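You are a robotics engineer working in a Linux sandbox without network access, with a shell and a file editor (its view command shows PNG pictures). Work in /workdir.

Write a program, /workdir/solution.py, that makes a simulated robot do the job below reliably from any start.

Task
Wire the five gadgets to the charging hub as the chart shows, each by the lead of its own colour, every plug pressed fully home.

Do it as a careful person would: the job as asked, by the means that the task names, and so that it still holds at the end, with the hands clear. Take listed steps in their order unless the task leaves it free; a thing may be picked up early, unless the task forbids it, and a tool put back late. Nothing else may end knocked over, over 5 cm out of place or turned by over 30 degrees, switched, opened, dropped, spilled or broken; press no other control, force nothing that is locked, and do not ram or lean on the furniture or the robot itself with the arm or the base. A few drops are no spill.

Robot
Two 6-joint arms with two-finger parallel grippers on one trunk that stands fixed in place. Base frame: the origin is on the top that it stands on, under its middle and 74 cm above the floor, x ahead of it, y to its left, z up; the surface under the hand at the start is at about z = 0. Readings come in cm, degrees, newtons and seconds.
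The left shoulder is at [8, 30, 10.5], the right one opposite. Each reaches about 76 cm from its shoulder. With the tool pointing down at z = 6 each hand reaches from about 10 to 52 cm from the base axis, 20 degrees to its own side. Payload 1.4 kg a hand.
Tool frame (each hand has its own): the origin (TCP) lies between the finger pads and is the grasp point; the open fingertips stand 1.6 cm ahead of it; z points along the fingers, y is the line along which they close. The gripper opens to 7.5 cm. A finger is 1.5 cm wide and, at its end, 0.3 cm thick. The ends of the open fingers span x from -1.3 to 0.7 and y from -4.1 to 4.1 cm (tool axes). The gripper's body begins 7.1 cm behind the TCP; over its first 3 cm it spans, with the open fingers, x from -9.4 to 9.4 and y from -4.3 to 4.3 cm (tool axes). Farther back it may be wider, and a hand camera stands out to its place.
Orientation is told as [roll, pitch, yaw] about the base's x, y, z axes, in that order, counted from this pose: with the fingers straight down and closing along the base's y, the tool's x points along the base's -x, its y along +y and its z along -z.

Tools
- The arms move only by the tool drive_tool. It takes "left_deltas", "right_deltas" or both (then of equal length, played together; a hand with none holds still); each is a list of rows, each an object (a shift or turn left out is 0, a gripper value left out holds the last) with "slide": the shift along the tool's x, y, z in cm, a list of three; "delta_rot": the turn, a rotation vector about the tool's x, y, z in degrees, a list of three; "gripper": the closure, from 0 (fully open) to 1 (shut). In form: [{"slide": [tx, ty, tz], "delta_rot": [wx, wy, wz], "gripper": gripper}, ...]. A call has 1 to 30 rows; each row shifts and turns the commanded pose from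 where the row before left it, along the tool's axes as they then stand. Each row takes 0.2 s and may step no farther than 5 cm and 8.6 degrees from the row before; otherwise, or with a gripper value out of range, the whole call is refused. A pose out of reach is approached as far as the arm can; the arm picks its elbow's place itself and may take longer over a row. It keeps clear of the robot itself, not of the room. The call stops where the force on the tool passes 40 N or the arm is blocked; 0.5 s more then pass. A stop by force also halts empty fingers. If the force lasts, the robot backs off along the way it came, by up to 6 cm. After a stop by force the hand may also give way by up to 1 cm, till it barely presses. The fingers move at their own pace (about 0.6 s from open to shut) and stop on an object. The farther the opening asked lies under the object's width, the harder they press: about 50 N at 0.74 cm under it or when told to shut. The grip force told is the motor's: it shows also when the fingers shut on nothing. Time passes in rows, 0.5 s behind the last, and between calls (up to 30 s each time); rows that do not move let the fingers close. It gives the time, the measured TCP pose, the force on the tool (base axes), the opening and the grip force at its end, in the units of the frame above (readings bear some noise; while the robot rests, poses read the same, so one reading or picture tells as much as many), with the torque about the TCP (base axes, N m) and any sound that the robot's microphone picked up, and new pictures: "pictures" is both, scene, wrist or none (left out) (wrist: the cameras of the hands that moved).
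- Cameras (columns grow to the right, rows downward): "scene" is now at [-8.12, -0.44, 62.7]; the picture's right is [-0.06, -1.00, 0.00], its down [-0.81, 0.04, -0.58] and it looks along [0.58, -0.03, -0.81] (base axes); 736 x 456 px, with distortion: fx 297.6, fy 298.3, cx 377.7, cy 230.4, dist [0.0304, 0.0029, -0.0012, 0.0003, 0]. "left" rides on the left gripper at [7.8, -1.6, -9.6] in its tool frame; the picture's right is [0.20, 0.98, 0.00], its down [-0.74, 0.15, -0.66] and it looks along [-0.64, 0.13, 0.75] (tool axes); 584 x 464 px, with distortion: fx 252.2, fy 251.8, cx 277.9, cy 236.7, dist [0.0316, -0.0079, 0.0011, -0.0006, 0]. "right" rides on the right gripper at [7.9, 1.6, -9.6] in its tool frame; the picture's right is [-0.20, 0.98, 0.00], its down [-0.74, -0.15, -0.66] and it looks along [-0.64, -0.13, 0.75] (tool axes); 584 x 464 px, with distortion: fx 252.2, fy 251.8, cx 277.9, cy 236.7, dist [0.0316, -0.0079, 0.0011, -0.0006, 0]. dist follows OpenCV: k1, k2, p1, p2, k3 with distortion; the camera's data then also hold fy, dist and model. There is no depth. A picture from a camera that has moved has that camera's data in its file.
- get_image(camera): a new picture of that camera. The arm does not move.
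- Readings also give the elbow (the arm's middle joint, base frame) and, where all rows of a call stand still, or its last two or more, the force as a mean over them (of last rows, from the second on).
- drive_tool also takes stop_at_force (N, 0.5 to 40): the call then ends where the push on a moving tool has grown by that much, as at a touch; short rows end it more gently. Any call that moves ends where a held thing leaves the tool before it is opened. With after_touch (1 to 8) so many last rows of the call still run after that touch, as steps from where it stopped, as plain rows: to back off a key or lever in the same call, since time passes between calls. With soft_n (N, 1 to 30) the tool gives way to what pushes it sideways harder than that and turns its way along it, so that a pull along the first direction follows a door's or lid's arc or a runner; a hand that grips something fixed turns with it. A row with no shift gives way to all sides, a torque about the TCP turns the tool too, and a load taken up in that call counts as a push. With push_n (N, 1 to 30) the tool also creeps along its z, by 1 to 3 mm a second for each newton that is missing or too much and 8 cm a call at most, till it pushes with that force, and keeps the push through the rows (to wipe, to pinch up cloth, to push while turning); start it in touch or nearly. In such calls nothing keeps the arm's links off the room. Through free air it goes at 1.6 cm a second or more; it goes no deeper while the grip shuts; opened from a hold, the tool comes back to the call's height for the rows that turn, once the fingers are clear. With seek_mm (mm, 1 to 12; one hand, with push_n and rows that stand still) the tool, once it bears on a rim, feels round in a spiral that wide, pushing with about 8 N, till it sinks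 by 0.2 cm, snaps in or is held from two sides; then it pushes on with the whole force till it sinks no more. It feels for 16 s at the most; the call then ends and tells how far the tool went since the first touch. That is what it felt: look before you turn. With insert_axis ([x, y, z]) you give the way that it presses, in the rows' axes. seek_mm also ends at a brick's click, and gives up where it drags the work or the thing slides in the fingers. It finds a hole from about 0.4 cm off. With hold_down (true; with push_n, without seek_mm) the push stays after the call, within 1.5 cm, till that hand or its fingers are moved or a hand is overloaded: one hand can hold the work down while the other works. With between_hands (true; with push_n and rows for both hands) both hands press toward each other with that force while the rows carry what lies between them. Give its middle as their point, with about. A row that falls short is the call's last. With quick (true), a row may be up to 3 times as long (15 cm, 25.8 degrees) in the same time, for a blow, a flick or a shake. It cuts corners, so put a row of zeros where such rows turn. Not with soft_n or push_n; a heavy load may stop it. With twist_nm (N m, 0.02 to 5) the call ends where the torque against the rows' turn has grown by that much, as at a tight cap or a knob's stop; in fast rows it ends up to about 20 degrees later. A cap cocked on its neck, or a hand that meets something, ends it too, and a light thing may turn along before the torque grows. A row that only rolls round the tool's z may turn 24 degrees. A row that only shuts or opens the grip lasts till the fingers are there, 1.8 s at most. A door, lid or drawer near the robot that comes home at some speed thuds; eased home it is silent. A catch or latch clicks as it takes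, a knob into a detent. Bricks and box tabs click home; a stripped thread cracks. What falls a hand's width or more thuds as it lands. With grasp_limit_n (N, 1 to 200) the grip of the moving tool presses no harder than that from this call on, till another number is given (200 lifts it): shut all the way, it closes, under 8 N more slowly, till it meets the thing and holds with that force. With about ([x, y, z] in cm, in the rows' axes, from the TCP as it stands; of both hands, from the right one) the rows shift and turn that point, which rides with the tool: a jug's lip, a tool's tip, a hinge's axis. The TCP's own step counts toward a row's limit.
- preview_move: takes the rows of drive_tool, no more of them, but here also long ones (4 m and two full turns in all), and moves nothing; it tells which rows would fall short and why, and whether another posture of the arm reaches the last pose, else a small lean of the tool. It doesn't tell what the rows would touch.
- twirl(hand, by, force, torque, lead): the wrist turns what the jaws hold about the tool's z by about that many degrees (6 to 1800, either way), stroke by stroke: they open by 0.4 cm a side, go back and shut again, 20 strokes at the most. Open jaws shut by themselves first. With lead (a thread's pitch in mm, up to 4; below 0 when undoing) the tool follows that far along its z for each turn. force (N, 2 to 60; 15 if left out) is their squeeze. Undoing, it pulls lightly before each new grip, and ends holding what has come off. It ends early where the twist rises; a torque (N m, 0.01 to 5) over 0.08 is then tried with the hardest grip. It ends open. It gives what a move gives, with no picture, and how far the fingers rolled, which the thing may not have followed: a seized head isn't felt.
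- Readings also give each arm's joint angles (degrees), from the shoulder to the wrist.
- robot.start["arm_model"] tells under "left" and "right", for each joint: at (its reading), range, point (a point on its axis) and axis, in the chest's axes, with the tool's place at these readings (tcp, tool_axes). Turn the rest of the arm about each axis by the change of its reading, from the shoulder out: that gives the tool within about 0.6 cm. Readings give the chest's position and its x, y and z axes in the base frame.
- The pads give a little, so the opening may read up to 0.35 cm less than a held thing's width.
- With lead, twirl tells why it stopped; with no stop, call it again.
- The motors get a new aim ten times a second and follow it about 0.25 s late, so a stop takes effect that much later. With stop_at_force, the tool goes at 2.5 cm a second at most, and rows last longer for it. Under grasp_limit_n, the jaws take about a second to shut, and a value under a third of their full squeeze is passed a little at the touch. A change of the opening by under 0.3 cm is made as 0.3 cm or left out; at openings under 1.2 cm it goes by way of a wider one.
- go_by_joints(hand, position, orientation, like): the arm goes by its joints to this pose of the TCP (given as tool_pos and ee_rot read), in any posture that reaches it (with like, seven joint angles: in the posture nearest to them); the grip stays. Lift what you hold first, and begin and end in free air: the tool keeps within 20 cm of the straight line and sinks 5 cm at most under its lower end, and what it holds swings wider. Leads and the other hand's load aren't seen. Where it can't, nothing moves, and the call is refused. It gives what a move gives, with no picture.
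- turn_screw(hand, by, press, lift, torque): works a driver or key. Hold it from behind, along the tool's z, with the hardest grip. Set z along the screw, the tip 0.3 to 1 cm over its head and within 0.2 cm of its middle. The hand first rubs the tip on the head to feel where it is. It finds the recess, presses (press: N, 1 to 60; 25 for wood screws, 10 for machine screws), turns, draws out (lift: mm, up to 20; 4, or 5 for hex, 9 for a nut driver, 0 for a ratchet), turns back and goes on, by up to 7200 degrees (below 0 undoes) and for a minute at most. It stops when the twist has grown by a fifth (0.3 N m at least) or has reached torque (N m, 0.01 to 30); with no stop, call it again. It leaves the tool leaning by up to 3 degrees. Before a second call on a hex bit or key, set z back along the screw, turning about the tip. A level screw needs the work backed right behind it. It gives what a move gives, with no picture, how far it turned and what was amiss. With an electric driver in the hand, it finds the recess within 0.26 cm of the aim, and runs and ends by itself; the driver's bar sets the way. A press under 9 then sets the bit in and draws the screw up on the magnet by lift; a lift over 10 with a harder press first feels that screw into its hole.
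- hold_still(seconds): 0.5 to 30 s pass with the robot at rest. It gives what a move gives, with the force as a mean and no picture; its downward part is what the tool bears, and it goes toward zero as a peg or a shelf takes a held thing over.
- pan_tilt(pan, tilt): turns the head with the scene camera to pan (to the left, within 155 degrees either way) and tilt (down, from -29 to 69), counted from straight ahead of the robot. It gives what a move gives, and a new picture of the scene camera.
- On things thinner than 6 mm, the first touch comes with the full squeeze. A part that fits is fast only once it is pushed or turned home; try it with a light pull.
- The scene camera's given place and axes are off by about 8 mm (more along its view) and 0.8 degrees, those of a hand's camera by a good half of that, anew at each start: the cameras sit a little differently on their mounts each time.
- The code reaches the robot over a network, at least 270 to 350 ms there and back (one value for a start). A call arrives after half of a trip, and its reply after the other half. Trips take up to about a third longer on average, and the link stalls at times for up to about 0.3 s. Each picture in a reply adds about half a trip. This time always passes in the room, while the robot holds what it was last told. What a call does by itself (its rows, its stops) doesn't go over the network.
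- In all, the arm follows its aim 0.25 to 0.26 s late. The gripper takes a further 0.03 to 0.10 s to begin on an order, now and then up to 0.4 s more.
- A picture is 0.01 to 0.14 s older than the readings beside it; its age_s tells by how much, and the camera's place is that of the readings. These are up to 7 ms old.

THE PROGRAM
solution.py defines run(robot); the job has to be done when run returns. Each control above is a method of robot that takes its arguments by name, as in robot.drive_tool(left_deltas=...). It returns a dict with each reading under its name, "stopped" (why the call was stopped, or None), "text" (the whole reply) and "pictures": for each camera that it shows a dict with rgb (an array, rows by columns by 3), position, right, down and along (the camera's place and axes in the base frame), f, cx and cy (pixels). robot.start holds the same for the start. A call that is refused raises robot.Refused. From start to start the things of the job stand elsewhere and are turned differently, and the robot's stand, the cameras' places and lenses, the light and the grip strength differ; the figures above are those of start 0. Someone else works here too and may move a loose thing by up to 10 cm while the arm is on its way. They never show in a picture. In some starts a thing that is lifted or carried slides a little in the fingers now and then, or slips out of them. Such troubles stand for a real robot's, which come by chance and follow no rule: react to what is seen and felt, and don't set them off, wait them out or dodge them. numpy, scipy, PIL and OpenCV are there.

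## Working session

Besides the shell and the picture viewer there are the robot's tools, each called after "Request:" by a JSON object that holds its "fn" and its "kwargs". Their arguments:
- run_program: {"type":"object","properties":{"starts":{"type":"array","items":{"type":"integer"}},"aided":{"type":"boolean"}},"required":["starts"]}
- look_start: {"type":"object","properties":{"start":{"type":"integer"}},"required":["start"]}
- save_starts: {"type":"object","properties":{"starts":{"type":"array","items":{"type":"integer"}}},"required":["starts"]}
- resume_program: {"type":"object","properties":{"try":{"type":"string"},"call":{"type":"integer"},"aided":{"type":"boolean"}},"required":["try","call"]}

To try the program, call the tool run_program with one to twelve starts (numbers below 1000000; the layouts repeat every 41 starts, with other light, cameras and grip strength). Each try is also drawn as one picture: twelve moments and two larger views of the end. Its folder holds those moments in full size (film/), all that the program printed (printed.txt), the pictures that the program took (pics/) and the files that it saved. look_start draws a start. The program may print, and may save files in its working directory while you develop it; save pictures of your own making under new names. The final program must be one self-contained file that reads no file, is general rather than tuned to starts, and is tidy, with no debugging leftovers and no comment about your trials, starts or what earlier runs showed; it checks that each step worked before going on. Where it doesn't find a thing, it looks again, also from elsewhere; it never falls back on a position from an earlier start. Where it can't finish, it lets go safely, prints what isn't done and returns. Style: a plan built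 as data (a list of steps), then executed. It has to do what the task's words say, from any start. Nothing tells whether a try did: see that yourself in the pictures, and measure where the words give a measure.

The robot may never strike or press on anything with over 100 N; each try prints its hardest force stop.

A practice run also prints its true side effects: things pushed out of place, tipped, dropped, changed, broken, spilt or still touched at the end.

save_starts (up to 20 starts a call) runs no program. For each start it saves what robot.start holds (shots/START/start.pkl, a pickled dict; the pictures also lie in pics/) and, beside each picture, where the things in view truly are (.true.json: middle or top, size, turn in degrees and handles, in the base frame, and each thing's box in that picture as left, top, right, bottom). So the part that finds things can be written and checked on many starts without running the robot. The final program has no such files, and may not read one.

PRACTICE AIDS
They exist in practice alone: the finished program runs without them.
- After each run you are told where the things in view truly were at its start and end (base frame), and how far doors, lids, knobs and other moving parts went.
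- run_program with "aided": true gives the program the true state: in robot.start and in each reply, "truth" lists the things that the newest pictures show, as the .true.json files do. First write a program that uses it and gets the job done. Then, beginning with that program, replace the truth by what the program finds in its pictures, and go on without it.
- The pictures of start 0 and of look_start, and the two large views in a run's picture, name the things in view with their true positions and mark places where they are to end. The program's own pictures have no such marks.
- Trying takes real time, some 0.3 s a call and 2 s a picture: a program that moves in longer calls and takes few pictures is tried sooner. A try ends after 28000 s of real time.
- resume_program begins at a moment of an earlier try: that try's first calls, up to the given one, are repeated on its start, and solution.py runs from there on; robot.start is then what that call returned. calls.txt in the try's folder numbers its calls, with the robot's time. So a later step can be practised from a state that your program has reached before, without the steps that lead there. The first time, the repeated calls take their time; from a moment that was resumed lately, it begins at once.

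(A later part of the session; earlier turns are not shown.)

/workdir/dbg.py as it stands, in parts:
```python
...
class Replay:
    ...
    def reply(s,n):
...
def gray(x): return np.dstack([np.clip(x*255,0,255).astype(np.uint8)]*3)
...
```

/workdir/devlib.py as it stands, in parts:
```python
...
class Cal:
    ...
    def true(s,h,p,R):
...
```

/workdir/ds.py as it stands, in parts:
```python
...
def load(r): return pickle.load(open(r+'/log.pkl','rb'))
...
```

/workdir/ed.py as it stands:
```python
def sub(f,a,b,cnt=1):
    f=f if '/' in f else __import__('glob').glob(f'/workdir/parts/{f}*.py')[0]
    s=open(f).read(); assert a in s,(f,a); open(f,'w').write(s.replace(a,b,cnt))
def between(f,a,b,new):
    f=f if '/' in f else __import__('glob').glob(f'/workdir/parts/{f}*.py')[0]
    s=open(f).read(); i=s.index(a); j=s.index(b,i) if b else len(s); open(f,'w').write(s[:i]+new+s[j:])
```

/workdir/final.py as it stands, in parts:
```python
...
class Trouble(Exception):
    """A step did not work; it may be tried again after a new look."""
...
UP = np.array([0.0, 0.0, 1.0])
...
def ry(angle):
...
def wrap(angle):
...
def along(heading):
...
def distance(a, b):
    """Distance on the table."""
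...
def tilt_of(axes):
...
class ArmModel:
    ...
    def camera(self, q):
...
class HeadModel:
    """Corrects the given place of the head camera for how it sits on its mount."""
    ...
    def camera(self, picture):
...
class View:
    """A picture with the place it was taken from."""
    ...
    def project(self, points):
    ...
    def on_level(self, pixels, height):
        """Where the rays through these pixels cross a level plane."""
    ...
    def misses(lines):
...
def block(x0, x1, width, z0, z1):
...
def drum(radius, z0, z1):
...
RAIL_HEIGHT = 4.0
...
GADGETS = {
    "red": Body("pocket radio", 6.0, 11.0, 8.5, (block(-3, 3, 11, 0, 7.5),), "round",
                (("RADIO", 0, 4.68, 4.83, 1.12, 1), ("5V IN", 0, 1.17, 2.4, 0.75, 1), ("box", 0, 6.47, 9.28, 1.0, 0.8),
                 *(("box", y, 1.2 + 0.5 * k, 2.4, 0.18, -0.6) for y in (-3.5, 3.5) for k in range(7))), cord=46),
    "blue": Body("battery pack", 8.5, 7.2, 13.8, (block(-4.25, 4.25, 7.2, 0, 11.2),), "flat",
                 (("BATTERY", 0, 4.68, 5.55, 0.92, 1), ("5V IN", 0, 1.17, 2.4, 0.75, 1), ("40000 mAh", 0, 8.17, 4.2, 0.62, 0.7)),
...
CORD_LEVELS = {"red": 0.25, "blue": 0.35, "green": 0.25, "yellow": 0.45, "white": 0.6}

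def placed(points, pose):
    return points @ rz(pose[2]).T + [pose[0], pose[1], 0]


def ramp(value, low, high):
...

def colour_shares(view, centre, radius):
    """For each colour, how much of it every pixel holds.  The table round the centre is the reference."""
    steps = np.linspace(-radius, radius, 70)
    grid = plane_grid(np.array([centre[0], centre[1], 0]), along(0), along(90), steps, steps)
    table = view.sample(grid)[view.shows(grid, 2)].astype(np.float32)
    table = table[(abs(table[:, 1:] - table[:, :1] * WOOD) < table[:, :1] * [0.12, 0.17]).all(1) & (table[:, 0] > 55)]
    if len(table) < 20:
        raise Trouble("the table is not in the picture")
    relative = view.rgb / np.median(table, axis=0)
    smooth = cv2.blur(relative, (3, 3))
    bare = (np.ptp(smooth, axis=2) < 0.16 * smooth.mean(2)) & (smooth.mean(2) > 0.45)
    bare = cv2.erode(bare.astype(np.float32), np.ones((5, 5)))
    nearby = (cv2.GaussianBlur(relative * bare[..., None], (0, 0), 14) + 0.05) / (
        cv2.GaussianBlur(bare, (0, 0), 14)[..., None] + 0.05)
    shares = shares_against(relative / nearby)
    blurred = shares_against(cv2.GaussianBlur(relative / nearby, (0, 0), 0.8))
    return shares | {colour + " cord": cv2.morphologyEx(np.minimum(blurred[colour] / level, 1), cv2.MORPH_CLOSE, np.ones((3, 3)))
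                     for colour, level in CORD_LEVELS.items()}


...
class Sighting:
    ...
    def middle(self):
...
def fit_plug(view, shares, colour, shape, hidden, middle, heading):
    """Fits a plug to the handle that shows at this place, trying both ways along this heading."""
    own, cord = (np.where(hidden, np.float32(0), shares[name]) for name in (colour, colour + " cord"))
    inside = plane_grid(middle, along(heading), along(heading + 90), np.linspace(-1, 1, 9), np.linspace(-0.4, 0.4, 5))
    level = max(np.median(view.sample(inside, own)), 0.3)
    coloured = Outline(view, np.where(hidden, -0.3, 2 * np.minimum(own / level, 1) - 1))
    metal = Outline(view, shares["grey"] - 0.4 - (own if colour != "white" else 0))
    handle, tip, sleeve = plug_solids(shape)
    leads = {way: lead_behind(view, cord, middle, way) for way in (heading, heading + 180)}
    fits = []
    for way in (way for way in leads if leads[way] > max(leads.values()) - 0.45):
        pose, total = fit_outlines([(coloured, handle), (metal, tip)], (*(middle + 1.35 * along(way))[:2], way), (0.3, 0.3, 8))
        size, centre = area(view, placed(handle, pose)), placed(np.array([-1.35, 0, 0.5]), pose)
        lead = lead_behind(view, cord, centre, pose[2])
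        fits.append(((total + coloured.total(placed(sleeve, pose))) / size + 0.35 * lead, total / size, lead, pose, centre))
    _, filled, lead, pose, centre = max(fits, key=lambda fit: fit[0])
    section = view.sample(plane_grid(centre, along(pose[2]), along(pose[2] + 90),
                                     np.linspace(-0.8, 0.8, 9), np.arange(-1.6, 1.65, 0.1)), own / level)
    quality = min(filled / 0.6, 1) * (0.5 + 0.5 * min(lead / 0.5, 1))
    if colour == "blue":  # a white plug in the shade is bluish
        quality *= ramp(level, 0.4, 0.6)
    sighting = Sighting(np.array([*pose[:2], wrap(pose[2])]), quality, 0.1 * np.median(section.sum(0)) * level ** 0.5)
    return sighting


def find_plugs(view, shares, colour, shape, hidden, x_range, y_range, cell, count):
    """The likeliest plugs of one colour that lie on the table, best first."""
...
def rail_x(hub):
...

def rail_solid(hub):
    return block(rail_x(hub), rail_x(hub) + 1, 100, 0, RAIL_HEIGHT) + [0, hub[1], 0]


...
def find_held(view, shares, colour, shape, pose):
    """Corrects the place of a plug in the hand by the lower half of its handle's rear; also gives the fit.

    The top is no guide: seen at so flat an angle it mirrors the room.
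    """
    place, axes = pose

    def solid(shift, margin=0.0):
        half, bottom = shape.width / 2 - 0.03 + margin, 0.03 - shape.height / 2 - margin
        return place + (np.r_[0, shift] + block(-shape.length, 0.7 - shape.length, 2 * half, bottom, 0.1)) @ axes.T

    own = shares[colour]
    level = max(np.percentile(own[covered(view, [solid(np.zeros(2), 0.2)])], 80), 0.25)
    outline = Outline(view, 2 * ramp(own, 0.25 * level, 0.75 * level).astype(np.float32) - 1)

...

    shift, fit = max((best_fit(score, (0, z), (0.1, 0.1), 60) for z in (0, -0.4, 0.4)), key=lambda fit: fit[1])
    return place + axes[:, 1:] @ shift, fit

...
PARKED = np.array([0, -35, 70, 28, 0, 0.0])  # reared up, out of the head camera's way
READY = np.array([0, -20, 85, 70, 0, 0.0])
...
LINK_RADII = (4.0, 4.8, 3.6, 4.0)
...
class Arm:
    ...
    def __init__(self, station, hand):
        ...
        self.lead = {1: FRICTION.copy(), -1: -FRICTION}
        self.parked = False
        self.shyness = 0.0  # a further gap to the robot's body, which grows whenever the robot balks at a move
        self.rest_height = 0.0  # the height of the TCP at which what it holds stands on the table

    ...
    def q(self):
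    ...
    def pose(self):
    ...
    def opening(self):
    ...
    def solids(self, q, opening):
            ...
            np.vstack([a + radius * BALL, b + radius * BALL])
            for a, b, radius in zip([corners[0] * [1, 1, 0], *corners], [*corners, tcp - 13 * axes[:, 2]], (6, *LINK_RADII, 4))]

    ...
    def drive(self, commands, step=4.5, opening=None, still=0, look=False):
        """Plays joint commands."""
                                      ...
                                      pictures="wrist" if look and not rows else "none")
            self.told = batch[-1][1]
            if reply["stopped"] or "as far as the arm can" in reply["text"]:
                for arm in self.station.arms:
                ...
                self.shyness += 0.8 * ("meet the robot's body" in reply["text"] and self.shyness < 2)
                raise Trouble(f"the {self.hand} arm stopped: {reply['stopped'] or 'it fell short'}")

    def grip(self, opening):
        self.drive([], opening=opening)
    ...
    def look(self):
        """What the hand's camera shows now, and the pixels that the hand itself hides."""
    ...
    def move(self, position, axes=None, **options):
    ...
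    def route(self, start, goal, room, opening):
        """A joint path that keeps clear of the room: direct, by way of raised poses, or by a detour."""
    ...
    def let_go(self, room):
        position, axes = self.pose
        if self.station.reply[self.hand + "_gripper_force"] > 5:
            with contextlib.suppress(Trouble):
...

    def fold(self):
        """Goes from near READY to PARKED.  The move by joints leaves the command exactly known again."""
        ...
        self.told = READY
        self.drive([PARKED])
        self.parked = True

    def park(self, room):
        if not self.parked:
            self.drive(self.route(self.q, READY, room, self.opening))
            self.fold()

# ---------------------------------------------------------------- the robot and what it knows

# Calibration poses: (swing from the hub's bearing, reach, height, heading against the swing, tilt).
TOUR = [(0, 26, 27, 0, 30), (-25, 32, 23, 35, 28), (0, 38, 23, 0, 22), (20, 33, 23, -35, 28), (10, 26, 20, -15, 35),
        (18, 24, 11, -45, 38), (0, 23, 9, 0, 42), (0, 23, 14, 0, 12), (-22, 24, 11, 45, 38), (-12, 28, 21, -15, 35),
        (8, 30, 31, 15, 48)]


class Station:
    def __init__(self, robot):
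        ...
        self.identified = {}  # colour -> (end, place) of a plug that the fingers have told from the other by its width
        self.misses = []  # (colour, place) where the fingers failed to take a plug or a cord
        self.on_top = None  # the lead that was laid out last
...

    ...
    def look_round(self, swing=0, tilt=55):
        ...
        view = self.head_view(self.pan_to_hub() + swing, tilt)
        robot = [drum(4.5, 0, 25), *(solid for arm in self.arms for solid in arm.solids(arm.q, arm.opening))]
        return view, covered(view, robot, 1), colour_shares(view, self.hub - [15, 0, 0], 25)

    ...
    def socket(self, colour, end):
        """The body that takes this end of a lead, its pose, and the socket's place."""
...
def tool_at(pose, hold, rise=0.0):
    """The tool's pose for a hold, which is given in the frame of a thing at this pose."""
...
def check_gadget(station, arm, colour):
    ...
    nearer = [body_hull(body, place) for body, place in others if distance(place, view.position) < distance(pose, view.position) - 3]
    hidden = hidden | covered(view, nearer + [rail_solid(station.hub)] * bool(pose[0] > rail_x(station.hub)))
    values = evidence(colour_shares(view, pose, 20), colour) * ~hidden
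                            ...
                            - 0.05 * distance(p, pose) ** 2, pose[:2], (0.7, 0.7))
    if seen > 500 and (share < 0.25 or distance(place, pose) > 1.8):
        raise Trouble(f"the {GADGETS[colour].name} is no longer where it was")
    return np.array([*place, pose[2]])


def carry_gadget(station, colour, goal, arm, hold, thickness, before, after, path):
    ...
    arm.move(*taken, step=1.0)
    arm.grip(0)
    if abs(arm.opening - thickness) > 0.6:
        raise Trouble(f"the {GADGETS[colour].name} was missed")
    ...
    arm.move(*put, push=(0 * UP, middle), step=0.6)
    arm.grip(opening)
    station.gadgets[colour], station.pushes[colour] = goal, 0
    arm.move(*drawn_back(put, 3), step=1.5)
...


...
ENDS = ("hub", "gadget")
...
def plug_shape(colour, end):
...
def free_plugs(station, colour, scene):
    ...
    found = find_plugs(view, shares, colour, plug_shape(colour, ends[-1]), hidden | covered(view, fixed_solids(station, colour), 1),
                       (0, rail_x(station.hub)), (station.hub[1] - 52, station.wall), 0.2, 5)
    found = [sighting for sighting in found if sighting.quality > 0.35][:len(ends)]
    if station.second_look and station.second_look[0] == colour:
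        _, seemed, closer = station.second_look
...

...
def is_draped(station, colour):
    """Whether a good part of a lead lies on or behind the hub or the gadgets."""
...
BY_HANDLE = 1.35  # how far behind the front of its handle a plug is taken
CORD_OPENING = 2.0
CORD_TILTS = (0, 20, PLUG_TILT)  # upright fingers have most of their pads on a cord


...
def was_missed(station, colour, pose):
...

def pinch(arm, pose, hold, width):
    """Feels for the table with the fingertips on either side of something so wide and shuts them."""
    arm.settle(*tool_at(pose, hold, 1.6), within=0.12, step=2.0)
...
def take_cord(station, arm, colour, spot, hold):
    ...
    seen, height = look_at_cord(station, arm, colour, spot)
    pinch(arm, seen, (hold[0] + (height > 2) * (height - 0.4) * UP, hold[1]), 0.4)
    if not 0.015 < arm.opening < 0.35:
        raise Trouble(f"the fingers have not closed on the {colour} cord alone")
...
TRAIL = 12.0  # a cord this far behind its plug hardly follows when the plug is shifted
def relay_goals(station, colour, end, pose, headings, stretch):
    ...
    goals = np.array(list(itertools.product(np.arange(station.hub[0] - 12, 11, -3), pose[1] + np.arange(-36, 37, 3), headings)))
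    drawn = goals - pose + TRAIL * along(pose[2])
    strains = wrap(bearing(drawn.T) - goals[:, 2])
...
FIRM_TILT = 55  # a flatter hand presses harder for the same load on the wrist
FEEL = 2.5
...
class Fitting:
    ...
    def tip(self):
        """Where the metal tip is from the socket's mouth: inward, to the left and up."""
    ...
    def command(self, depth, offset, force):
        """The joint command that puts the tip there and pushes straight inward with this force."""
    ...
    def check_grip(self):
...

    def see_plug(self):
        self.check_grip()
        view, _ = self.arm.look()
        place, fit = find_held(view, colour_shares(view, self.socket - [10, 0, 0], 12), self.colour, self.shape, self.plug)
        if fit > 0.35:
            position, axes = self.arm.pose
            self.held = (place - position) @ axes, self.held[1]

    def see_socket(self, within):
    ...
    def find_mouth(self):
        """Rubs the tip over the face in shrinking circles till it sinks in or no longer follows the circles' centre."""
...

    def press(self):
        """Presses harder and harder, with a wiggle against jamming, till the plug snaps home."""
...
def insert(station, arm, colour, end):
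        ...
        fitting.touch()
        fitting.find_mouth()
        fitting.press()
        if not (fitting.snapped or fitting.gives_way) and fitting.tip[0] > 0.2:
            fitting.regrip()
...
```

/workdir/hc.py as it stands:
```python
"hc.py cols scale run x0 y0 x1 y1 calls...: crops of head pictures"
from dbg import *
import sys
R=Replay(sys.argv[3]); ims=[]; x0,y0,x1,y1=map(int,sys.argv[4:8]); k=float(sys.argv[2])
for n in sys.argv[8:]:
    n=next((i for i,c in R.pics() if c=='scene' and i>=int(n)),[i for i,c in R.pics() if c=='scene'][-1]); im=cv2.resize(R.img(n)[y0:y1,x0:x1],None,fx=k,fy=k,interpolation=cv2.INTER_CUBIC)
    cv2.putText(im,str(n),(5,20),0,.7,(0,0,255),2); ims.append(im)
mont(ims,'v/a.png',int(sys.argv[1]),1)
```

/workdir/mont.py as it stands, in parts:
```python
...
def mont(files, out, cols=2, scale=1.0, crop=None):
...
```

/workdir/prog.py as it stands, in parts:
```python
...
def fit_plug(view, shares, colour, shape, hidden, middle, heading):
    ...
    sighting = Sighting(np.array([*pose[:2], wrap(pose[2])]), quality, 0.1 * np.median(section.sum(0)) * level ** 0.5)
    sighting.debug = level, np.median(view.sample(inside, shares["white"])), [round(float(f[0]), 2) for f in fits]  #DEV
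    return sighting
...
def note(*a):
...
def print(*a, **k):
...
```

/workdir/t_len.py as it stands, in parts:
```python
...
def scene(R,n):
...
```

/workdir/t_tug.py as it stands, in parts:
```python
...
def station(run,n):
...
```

View /workdir/v/a.png

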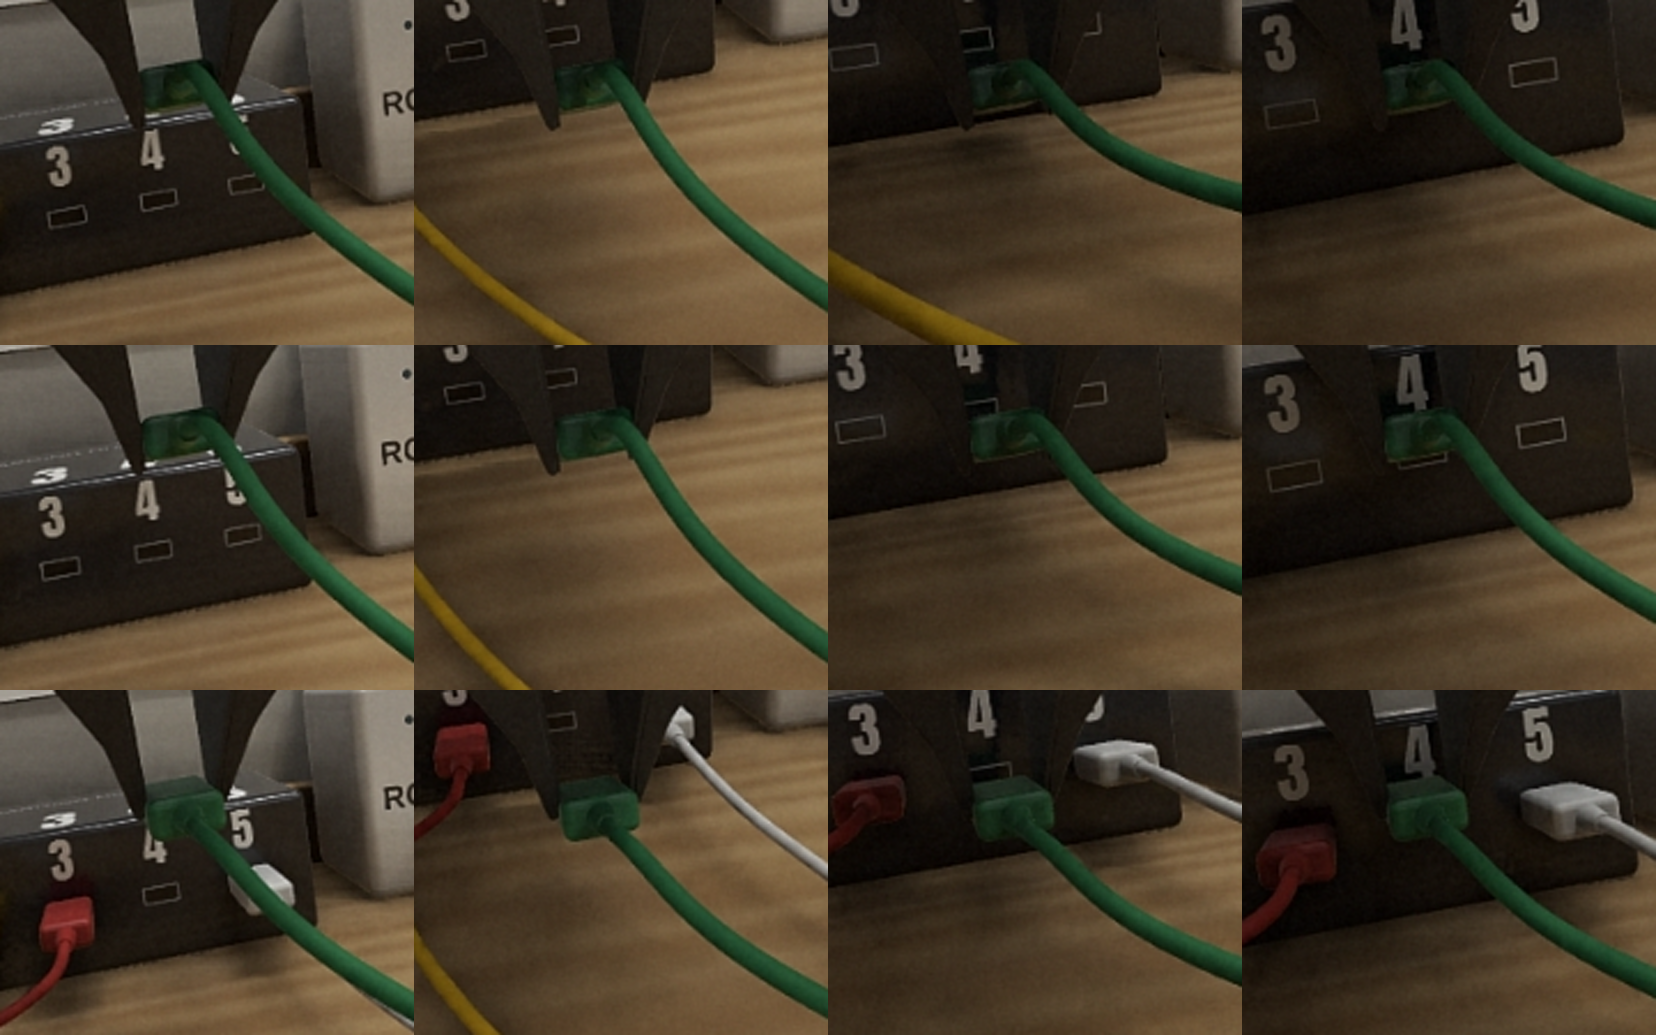

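```bash
cd /workdir && cp -r parts parts_028
python3 - <<'E'
from ed import *
# 1 gentle cord grip
sub('p8a','''CORD_OPENING = 2.0
''','''CORD_OPENING = 2.0
CORD_GRIP = 0.18  # the full squeeze would sink a cord into the pads, where it is not felt and may cling
''')
sub('p8a','''def pinch(arm, pose, hold, width):
    """Feels for the table with the fingertips on either side of something so wide and shuts them."""''','''def pinch(arm, pose, hold, width, opening=0.0):
    """Feels for the table with the fingertips on either side of something so wide and closes them toward this opening."""''')
sub('p8a','''    arm.grip(0)
    note("width", arm.opening, width)  #DEV''','''    arm.grip(opening)
    note("width", arm.opening, width)  #DEV''')
sub('p8a','''    pinch(arm, seen, (hold[0] + (height > 2) * (height - 0.4) * UP, hold[1]), 0.4)
    if not 0.015 < arm.opening < 0.35:''','''    hold = hold[0] + (height > 2) * (height - 0.4) * UP, hold[1]
    pinch(arm, seen, hold, 0.4, CORD_GRIP)
    arm.move(*tool_at(seen, hold, 1.0), step=1.0)
    note("cord held", arm.opening, station.reply[arm.hand + "_gripper_force"])  #DEV
    if not CORD_GRIP + 0.04 < arm.opening < 0.5:''')
sub('p5','''self.station.reply[self.hand + "_gripper_force"] > 5:''','''self.station.reply[self.hand + "_gripper_force"] > 3:''')
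# 2 arm mask
sub('p5','''(6, *LINK_RADII, 4))]''','''(5.5, 5.3, 6, 5, 5, 4))]''')
sub('p8a','''(station.hub[1] - 52, station.wall), 0.2, 5)''','''(station.hub[1] - 52, station.wall), 0.2, 8)''')
sub('p8a','''    found = [sighting for sighting in found if sighting.quality > 0.35][:len(ends)]
''','''    anchors = [station.socket(colour, end)[2] for end in ENDS if end not in ends]
    found = [sighting for sighting in found if sighting.quality > 0.35 and sighting.middle[1] < station.wall - 1
             and all(distance(sighting.middle, anchor) < GADGETS[colour].cord + 8 for anchor in anchors)][:len(ends)]
''')
# 3 rail mask, trust
sub('p3','''    return block(rail_x(hub), rail_x(hub) + 1, 100, 0, RAIL_HEIGHT) + [0, hub[1], 0]''','''    return block(rail_x(hub), rail_x(hub) + 1, 100, 0, RAIL_HEIGHT + spare) + [0, hub[1], 0]''')
sub('p3','def rail_solid(hub):','def rail_solid(hub, spare=0.0):')
sub('p7','[rail_solid(station.hub)]','[rail_solid(station.hub, 1.0)]')
sub('p7','''    if seen > 500 and (share < 0.25 or distance(place, pose) > 1.8):
        raise Trouble(f"the {GADGETS[colour].name} is no longer where it was")
    return np.array([*place, pose[2]])''','''    if seen < 500 or share > 0.25 and distance(place, pose) < 1.8:
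        return np.array([*place, pose[2]])
    if was_missed(station, GADGETS[colour].name, pose):  # the head has looked again and still sees it there
        return pose
    station.misses.append((GADGETS[colour].name, pose))
    raise Trouble(f"the {GADGETS[colour].name} is no longer where it was")''')
sub('p6','''        self.misses = []  # (colour, place) where the fingers failed to take a plug or a cord''','''        self.misses = []  # (a lead's colour or a gadget's name, place) where a hand has failed to find it''')
# 4 clipped red
sub('p3','''    relative = view.rgb / np.median(table, axis=0)
''','''    unclipped = table[table[:, 0] <= max(235, np.percentile(table[:, 0], 15))]
    redness = np.median(unclipped[:, 0] / unclipped[:, 1])
    relative = full_red(view.rgb, redness) / np.median(full_red(table, redness), axis=0)
''')
sub('p3','''def colour_shares(view''','''def full_red(rgb, redness):
    """Pixels with the red restored that bright light has clipped: it is taken to be at least this multiple of the green."""
    rgb = rgb.astype(np.float32)
    rgb[..., 0] += ramp(rgb[..., 0], 240, 250) * np.maximum(redness * rgb[..., 1] - rgb[..., 0], 0)
    return rgb


def colour_shares(view''')
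# 5 trail
sub('p5','''        self.parked = False
        self.shyness''','''        self.parked = False
        self.trail = []  # the joint commands since it was last parked, the latest first
        self.shyness''')
sub('p5','''            self.told = batch[-1][1]
''','''            self.told = batch[-1][1]
''')
sub('p5','''                raise Trouble(f"the {self.hand} arm stopped: {reply['stopped'] or 'it fell short'}")
''','''                raise Trouble(f"the {self.hand} arm stopped: {reply['stopped'] or 'it fell short'}")
            self.trail[:0] = [command for _, command in batch[::-1]]
''')
sub('p5','''        self.drive([PARKED])
        self.parked = True

    def park(self, room):
        if not self.parked:
            self.drive(self.route(self.q, READY, room, self.opening))
            self.fold()''','''        self.drive([PARKED])
        self.parked, self.trail = True, []

    def way_home(self, room):
        """A joint path to READY.  Out of a tight corner it first leads back the way the arm came."""
        back = [self.q, *self.trail]
        for count in range(0, len(back), 10):
            with contextlib.suppress(Trouble):
                return back[1:count] + self.route(back[count], READY, room, self.opening)
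        raise Trouble(f"the {self.hand} arm has no free way home")

    def park(self, room):
        if not self.parked:
            self.drive(self.way_home(room))
            self.fold()''')
# 6 relay bounds
sub('p8a','''    drawn = goals - pose + TRAIL''','''    goals = goals[goals[:, 1] > station.hub[1] - 44]
    drawn = goals - pose + TRAIL''')
# 7 droop
sub('p8b','''    def see_plug(self):
        self.check_grip()
        view, _ = self.arm.look()
        place, fit = find_held(view, colour_shares(view, self.socket - [10, 0, 0], 12), self.colour, self.shape, self.plug)
        if fit > 0.35:
            position, axes = self.arm.pose
            self.held = (place - position) @ axes, self.held[1]
''','''    def allow_for_droop(self, droop):
        """Takes it that the tip hangs so much lower than the handle's rear, as far as a flatter hand can make up for it."""
        place, axes = self.held
        pitch = np.clip(np.degrees(droop / (self.shape.length + self.shape.tip)), 0, max(FIRM_TILT - tilt_of(axes.T), 0))
        self.held = place + self.shape.length * axes @ (ry(pitch)[:, 0] - along(0)), axes @ ry(pitch)

    def see_plug(self):
        """Finds the handle's rear between the fingers.  If it is high, the cord had lifted it while the nose lay on the table."""
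        self.check_grip()
        view, _ = self.arm.look()
        shift, fit = find_held(view, colour_shares(view, self.socket - [10, 0, 0], 12), self.colour, self.shape, self.plug)
        if fit > 0.35:
            self.held = self.held[0] + self.held[1][:, 1:] @ shift, self.held[1]
            self.allow_for_droop(shift[1] - 0.3)
''')
sub('p4','''    """Corrects the place of a plug in the hand by the lower half of its handle's rear; also gives the fit.''','''    """How far a plug in the hand is to the left of and above this pose, by the lower half of its handle's rear, and the fit.''')
sub('p4','''    return place + axes[:, 1:] @ shift, fit''','''    return shift, fit''')
sub('p8b','''    def press(self):''','''    def straighten(self):
        """A tip that has found the mouth only with the handle held high droops: the hand turns about it till the plug is level."""
        if self.tip[2] > 0.35:
            self.allow_for_droop(self.tip[2] - 0.2)
            self.arm.drive([self.command(self.tip[0], self.tip[1:], FEEL)], step=0.6)
            note("straightened", tilt_of(self.held[1].T), self.tip)  #DEV

    def press(self):''')
sub('p8b','''        fitting.find_mouth()
''','''        fitting.find_mouth()
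        fitting.straighten()
''')
E
grep -n "def tilt_of" -A3 parts/*.py; grep -n "def ry" -A3 parts/*.py;  grep -n "def aim" -A4 parts/*.py; python3 build.py dev; cat > t_a.py <<'E'
from t_len import *
prog.note=lambda *a:print(*a) if a[0]=='  plugs' and a[1] in ('green','white','yellow') else None
out=[]
for r,n,c in (('028_start180',145,'green'),('028_start180',41,'green'),('028_start167',298,'white')):
    R=Replay(r); st=scene(R,n); view,hidden,shares=st.scene; print(is_draped(st,'green'))
    im=np.ascontiguousarray(view.rgb[...,::-1]).copy(); im[hidden]//=2
    g=np.dstack([gray(shares[k+' cord'])[...,0] for k in ('white','green','yellow')])
    if n!=41: out+=[im,g]
mont(out,'v/a.png',2,1.1)
E
python3 t_a.py
```

```text
parts/p1_kin.py:59:def tilt_of(axes):
parts/p1_kin.py-60-    return np.degrees(np.arctan2(-axes[2, 0], -axes[2, 2]))
parts/p1_kin.py-61-
parts/p1_kin.py-62-
parts/p1_kin.py:19:def ry(angle):
parts/p1_kin.py-20-    c, s = np.cos(np.radians(angle)), np.sin(np.radians(angle))
parts/p1_kin.py-21-    return np.array([[c, 0, s], [0, 1, 0], [-s, 0, c]])
parts/p1_kin.py-22-
parts/p1_kin.py:54:def aim(heading, tilt):
parts/p1_kin.py-55-    """Tool axes with the fingers raised by tilt from straight down toward the heading."""
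parts/p1_kin.py-56-    return rz(heading) @ ry(-tilt) @ DOWN
parts/p1_kin.py-57-
parts/p1_kin.py-58-
  plugs white [([32.3, -12.5, 112.3], 1.0, 2.11), ([36.1, -10.5, 118.4], 1.0, 1.83), ([31.1, -21.2, -156.4], 0.82, 1.49)]
  plugs yellow [([16.5, -14.5, 89.5], 1.0, 1.44), ([12.1, -14.6, 87.5], 1.0, 1.81)]
  plugs green [([32.7, -33.0, 46.4], 0.8, 1.79), ([38.6, -42.7, 17.2], 0.37, 1.46)]
False
  plugs white [([32.4, -12.5, 111.7], 1.0, 2.16), ([36.1, -10.5, 118.4], 1.0, 1.79), ([31.0, -20.4, -166.1], 0.74, 1.0)]
  plugs yellow [([16.5, -14.5, 89.5], 1.0, 1.43), ([12.0, -14.6, 89.6], 1.0, 1.81), ([43.1, -40.1, -36.4], 0.36, 0.67)]
  plugs green [([30.6, -23.4, 95.6], 0.97, 1.76), ([35.0, -22.9, 95.9], 0.5, 1.4), ([37.2, -43.5, 97.8], 0.19, 0.66)]
False
  plugs white [([28.7, 12.6, 83.3], 1.0, 2.07), ([32.8, 11.0, 76.8], 0.94, 1.58), ([29.7, -3.6, -86.6], -0.04, 0.85)]
  plugs yellow [([18.9, -9.6, 116.6], 1.0, 1.92), ([23.4, -9.2, 106.9], 1.0, 1.51), ([23.8, -21.5, 76.1], 0.14, 0.79), ([26.7, -28.1, -71.9], -0.01, 0.83)]
False
```

View /workdir/v/a.png

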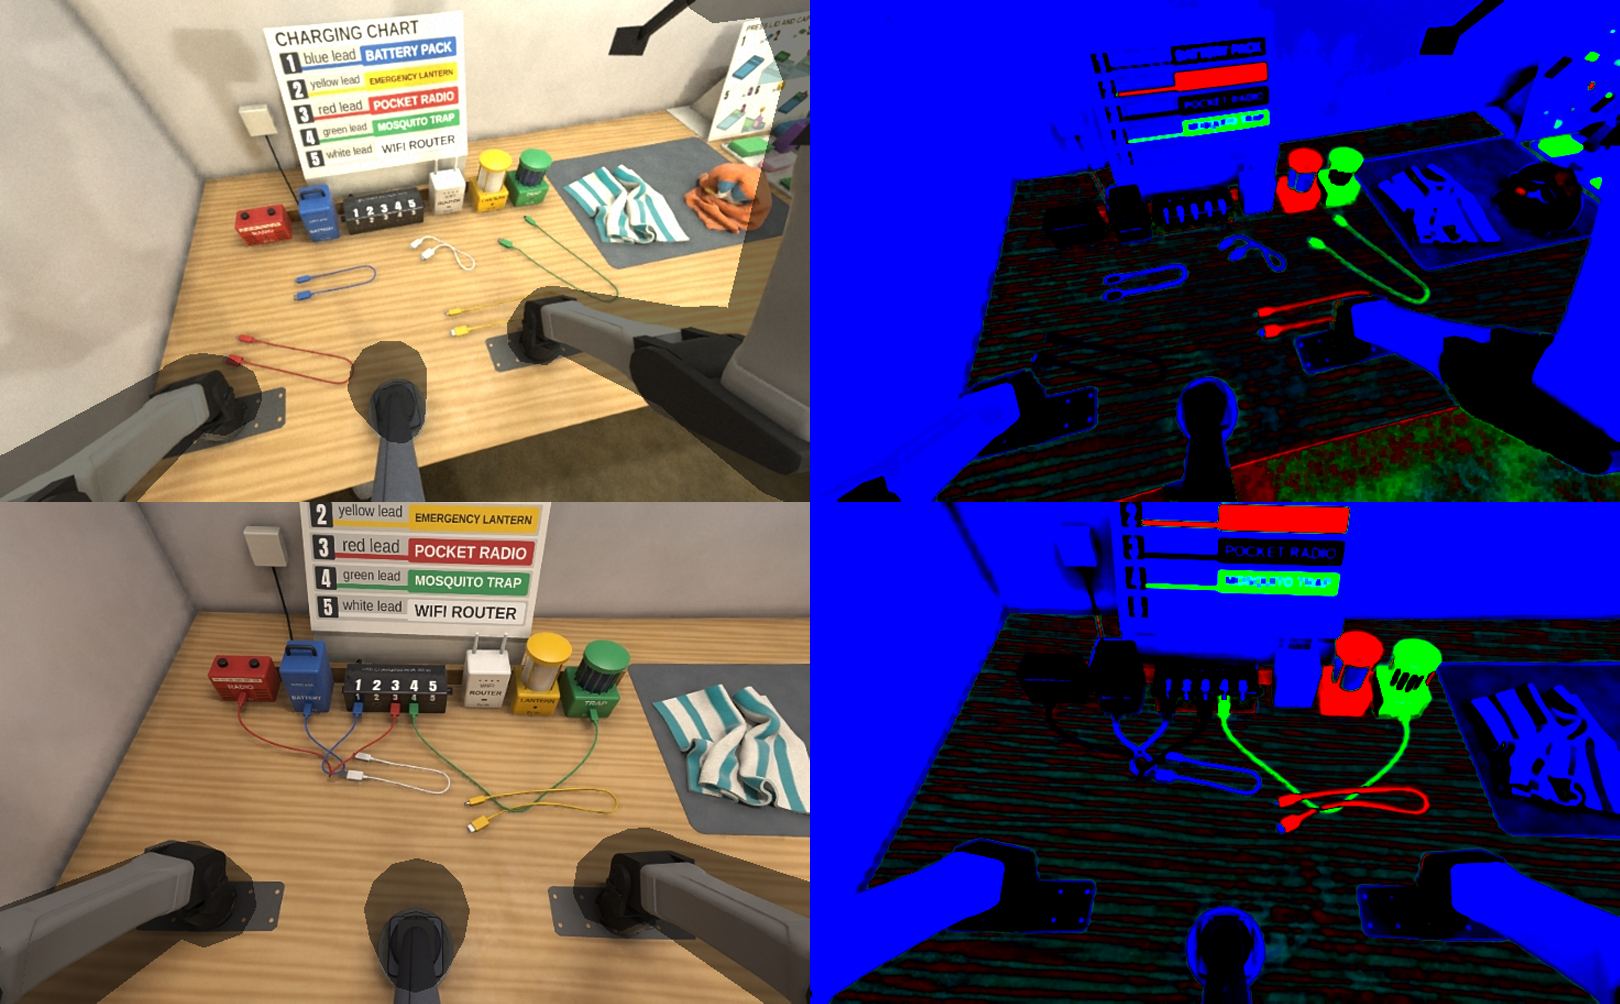

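```bash
cd /workdir && python3 - <<'E'
from ed import *
sub('p6','drum(4.5, 0, 25)','drum(5, 0, 12)')
sub('p3','''[round(float(f[0]), 2) for f in fits]  #DEV''','''[round(float(f[0]), 2) for f in fits], filled, lead  #DEV''')
E
python3 build.py dev; cat > t_a.py <<'E'
from t_len import *
import pickle
out=[]
fp=prog.find_plugs; got=[]
def spy(view,shares,colour,*a):
    f=fp(view,shares,colour,*a); got.append((colour,f)); return f
prog.find_plugs=spy
for r in sorted(glob.glob('runs/028*')):
    R=Replay(r[5:]); seen=[]
    for n in R.snaps[1::3]:
        got.clear()
        try: st=scene(R,n+1)
        except StopIteration: continue
        view=st.scene[0]
        for c,f in got:
            k=sum((c,e) not in st.plugged for e in ENDS)
            for i,s in enumerate(f):
                if (i<k and s.quality<.7 or i>=k and s.quality>.3) and not any(c==c2 and distance(p,s.pose)<1.5 for c2,p in seen):
                    seen.append((c,s.pose)); p=view.project(np.array([[*s.middle,.5]]))[0]
                    im=cv2.resize(cv2.getRectSubPix(np.ascontiguousarray(view.rgb[...,::-1]),(44,44),(float(p[0]),float(p[1]))),None,fx=3,fy=3,interpolation=cv2.INTER_CUBIC)
                    cv2.putText(im,f"{c[0]}{'+' if i<k else '-'} q{s.quality:.2f}",(2,12),0,.45,(255,0,0),1); cv2.putText(im,f"v{s.debug[0]:.1f} f{s.debug[3]:.2f} l{s.debug[4]:.1f}",(2,127),0,.42,(255,0,0),1)
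                    out.append((c=='white',s.quality,im))
out.sort(key=lambda x:x[:2]); print(len(out))
mont([o[2] for o in out],'v/a.png',12,1)
E
time python3 t_a.py
```

```text
115
real	3m39.525s
user	3m37.857s
sys	0m1.577s
```

View /workdir/v/a.png

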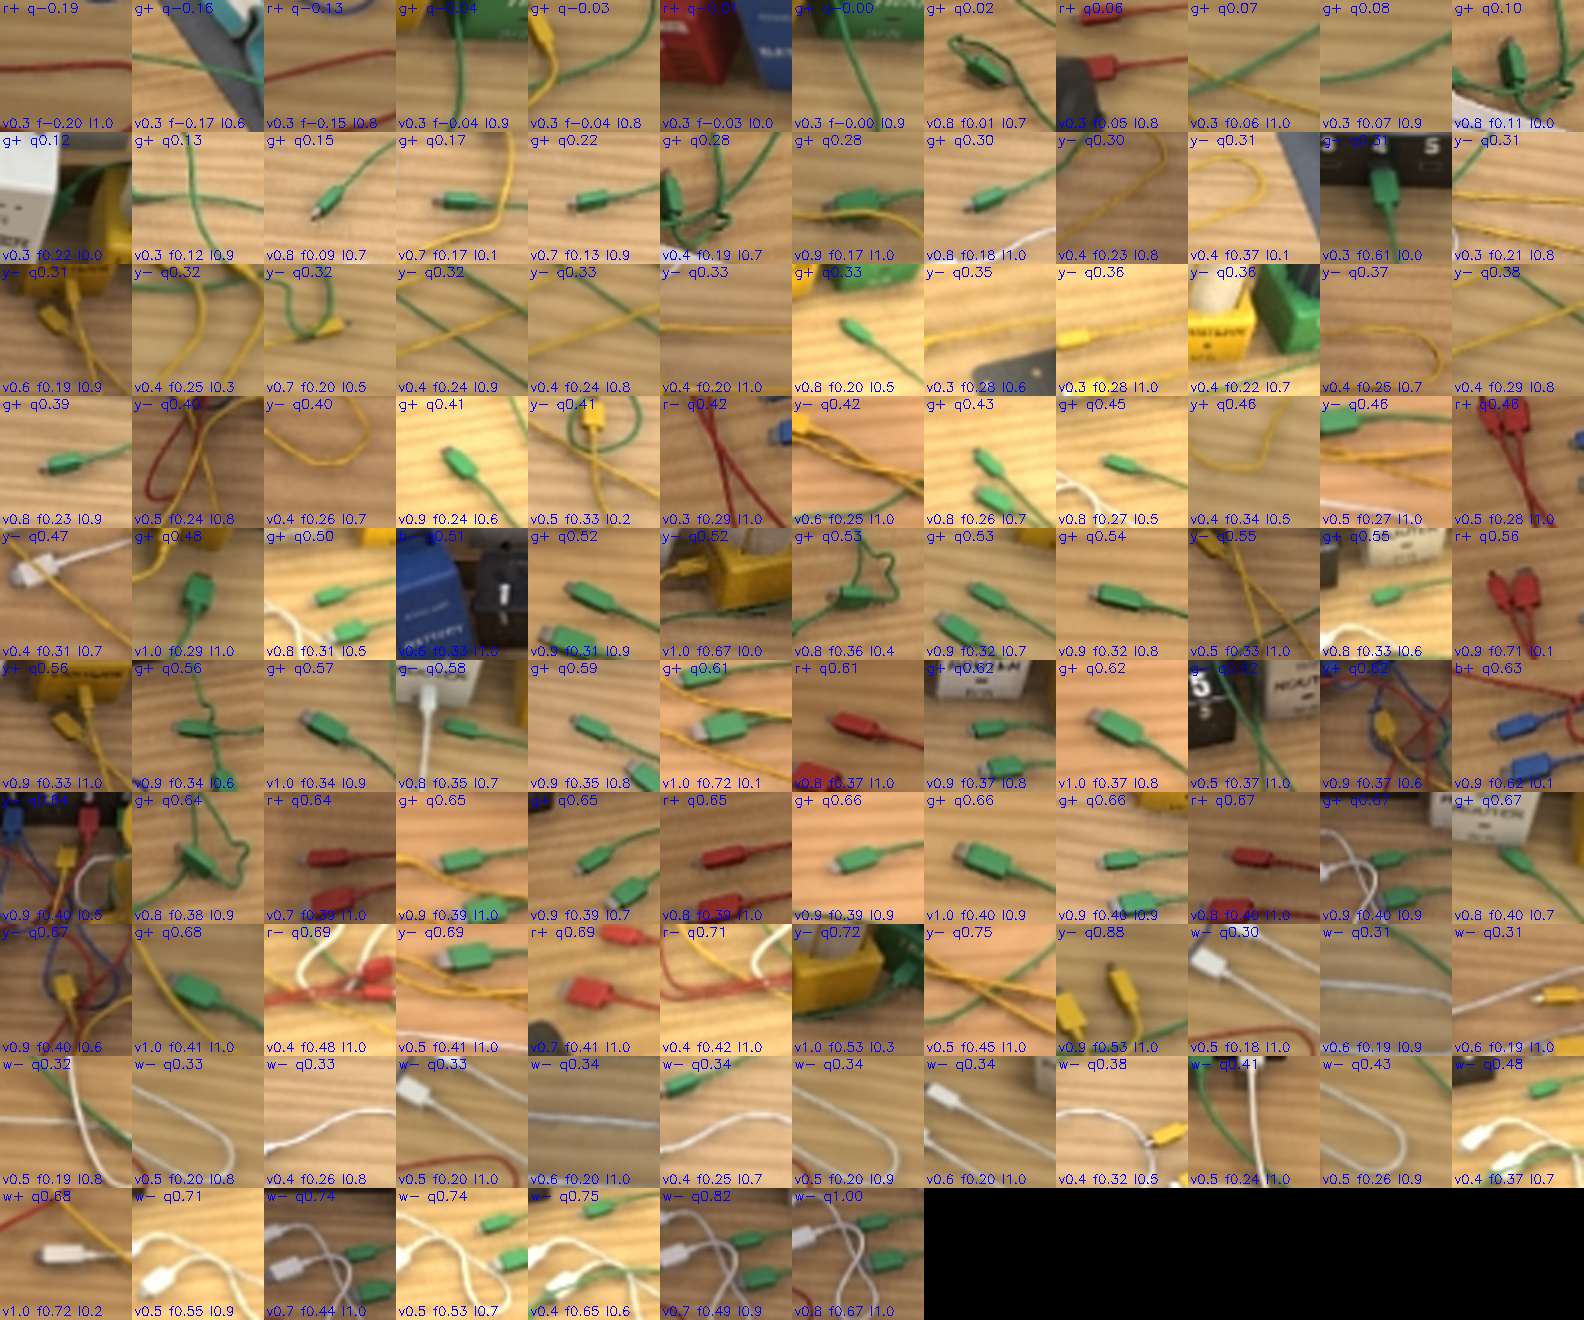

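```bash
cd /workdir && python3 - <<'E'
from ed import *
sub('p3','''    quality = min(filled / 0.6, 1) * (0.5 + 0.5 * min(lead / 0.5, 1))''','''    solidity = filled + 0.8 * (level - CORD_LEVELS[colour] - 0.25)
    quality = min(solidity / 0.6, 1) * (0.5 + 0.5 * min(lead / 0.5, 1))''')
sub('p3','2 * np.minimum(own / level, 1) - 1))','2 * np.minimum(own / min(level, CAP * CORD_LEVELS[colour]), 1) - 1))')
sub('p3','def placed(','CAP = 9\ndef placed(')
E
python3 build.py dev; ls shots/3 shots/3/pics; head -c 600 shots/3/pics/*scene*.true.json; cat > t_a.py <<'E'
from dbg import *
import pickle,json,prog,collections
prog.note=lambda *a:None
E=collections.defaultdict(list)
for f in sorted(glob.glob('shots/*/start.pkl')):
    s=pickle.load(open(f,'rb')); p=s['pictures']['scene']; v=View(p,HeadModel().camera(p))
    T=json.load(open(glob.glob(f[:-9]+'pics/*scene*.true.json')[0])); T=T if isinstance(T,list) else T['things']
    sh=colour_shares(v,v.on_level(v.lens[:2,2],0)[0],25); hid=np.zeros(v.rgb.shape[:2],bool)
    for t in T:
        m=re.match(r'(\w+) (wide|small) plug',t['name'])
        if not m or m[1] not in('green','red','blue'): continue
        c=m[1]; x,y,_=t['middle']; h=t[[k for k in t if 'turn' in k][0]]+90
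        for cap in (9,2.2,1.4):
            prog.CAP=cap
            F=[q for q in find_plugs(v,sh,c,plug_shape(c,'gadget'),hid,(x-5,x+5),(y-5,y+5),.2,2) if distance(q.middle,(x,y))<2.1]
            if F: E[c,m[2],cap].append((wrap(F[0].pose[2]-h),F[0].quality,F[0].breadth))
for k in sorted(E):
    e=np.array(E[k]); print(k,len(e),'head err',np.percentile(abs(e[:,0]),[50,80,95]).round(1),'q',np.percentile(e[:,1],[5,20,50]).round(2),'b',np.percentile(e[:,2],[10,50,90]).round(2))
E
time python3 t_a.py
```

```text
shots/3:
pics
start.pkl

shots/3/pics:
000_left.json
000_left.png
000_left.true.json
000_right.json
000_right.png
000_right.true.json
000_scene.json
000_scene.png
000_scene.true.json
{"time_s": 0.0, "things": [{"name": "red lead", "centre": [26.6, 28.3, 0.2], "corners": [[22.2, 19.6, 0.2], [25.5, 18.6, 0.2], [32.1, 38.5, 0.6], [27.9, 39.8, 0.5]], "top_z": 0.6, "box": [171, 248, 280, 295]}, {"name": "red wide plug", "centre": [28.5, 41.7, 0.5], "size": [1.8, 1.0, 4.5], "yaw": -17.0, "tilt": 90, "foot_top_z": [0.0, 1.0], "box": [152, 259, 171, 271]}, {"name": "red small plug", "centre": [32.7, 40.5, 0.6], "size": [1.2, 1.1, 4.6], "yaw": -17.0, "tilt": 90, "foot_top_z": [0.0, 1.1], "box": [164, 242, 185, 251]}, {"name": "blue lead", "centre": [35.8, 15.1, 0.2], "corners": [[3Traceback (most recent call last):
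  File "/workdir/t_a.py", line 12, in <module>
    c=m[1]; x,y,_=t['middle']; h=t[[k for k in t if 'turn' in k][0]]+90
                  ~^^^^^^^^^^
KeyError: 'middle'

real	0m0.881s
user	0m0.919s
sys	0m0.112s
```

```bash
cd /workdir && sed -i "s/t\['middle'\]; h=.*/t['centre']; h=t['yaw']+90/" t_a.py && time python3 t_a.py
```

```text
('blue', 'small', 1.4) 34 head err [ 1.8  5.1 10.9] q [1. 1. 1.] b [1.57 1.72 1.88]
('blue', 'small', 2.2) 34 head err [1.7 3.5 6.5] q [0.93 1.   1.  ] b [1.56 1.72 1.88]
('blue', 'small', 9) 34 head err [2.  3.4 5.9] q [0.93 1.   1.  ] b [1.56 1.72 1.88]
('blue', 'wide', 1.4) 35 head err [ 4.9 11.9 21.7] q [0.94 1.   1.  ] b [1.95 2.08 2.24]
('blue', 'wide', 2.2) 35 head err [ 3.   8.8 21.3] q [0.92 1.   1.  ] b [1.93 2.07 2.24]
('blue', 'wide', 9) 35 head err [ 2.7  6.3 19.1] q [0.92 1.   1.  ] b [1.92 2.07 2.23]
('green', 'small', 1.4) 38 head err [1.8 4.5 6.2] q [0.97 1.   1.  ] b [1.44 1.55 1.67]
('green', 'small', 2.2) 38 head err [1.9 4.1 6.7] q [0.96 1.   1.  ] b [1.43 1.55 1.66]
('green', 'small', 9) 38 head err [1.8 3.9 5.8] q [0.99 1.   1.  ] b [1.43 1.55 1.67]
('green', 'wide', 1.4) 39 head err [2.3 4.7 8.7] q [0.66 1.   1.  ] b [1.73 1.88 1.99]
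('green', 'wide', 2.2) 39 head err [1.7 4.3 7.3] q [0.63 1.   1.  ] b [1.73 1.87 1.99]
('green', 'wide', 9) 39 head err [1.7 3.  6.8] q [0.48 1.   1.  ] b [1.73 1.87 1.99]
('red', 'small', 1.4) 31 head err [2.3 4.  6. ] q [0.95 1.   1.  ] b [1.16 1.3  1.51]
('red', 'small', 2.2) 31 head err [1.2 2.2 4.1] q [0.9 1.  1. ] b [1.17 1.29 1.52]
('red', 'small', 9) 31 head err [1.4 2.  3.5] q [0.79 1.   1.  ] b [1.16 1.3  1.52]
('red', 'wide', 1.4) 32 head err [10.2 16.9 22.3] q [0.85 1.   1.  ] b [1.67 1.78 1.94]
('red', 'wide', 2.2) 32 head err [ 7.6 13.5 15.5] q [0.93 1.   1.  ] b [1.65 1.76 1.92]
('red', 'wide', 9) 32 head err [ 4.8  8.  12.3] q [0.81 1.   1.  ] b [1.64 1.74 1.91]
real	0m56.379s
user	0m56.261s
sys	0m0.205s
```

```bash
cd /workdir && python3 - <<'E'
from ed import *
sub('p3','2 * np.minimum(own / min(level, CAP * CORD_LEVELS[colour]), 1) - 1))','2 * np.minimum(own / level, 1) - 1))')
sub('p3','CAP = 9\ndef placed(','def placed(')
E
python3 build.py dev; python3 hc.py 3 1.9 028_start172 230 160 520 320 428 444 468 491 511 530 563 580 621
```

```text
(no output)
```

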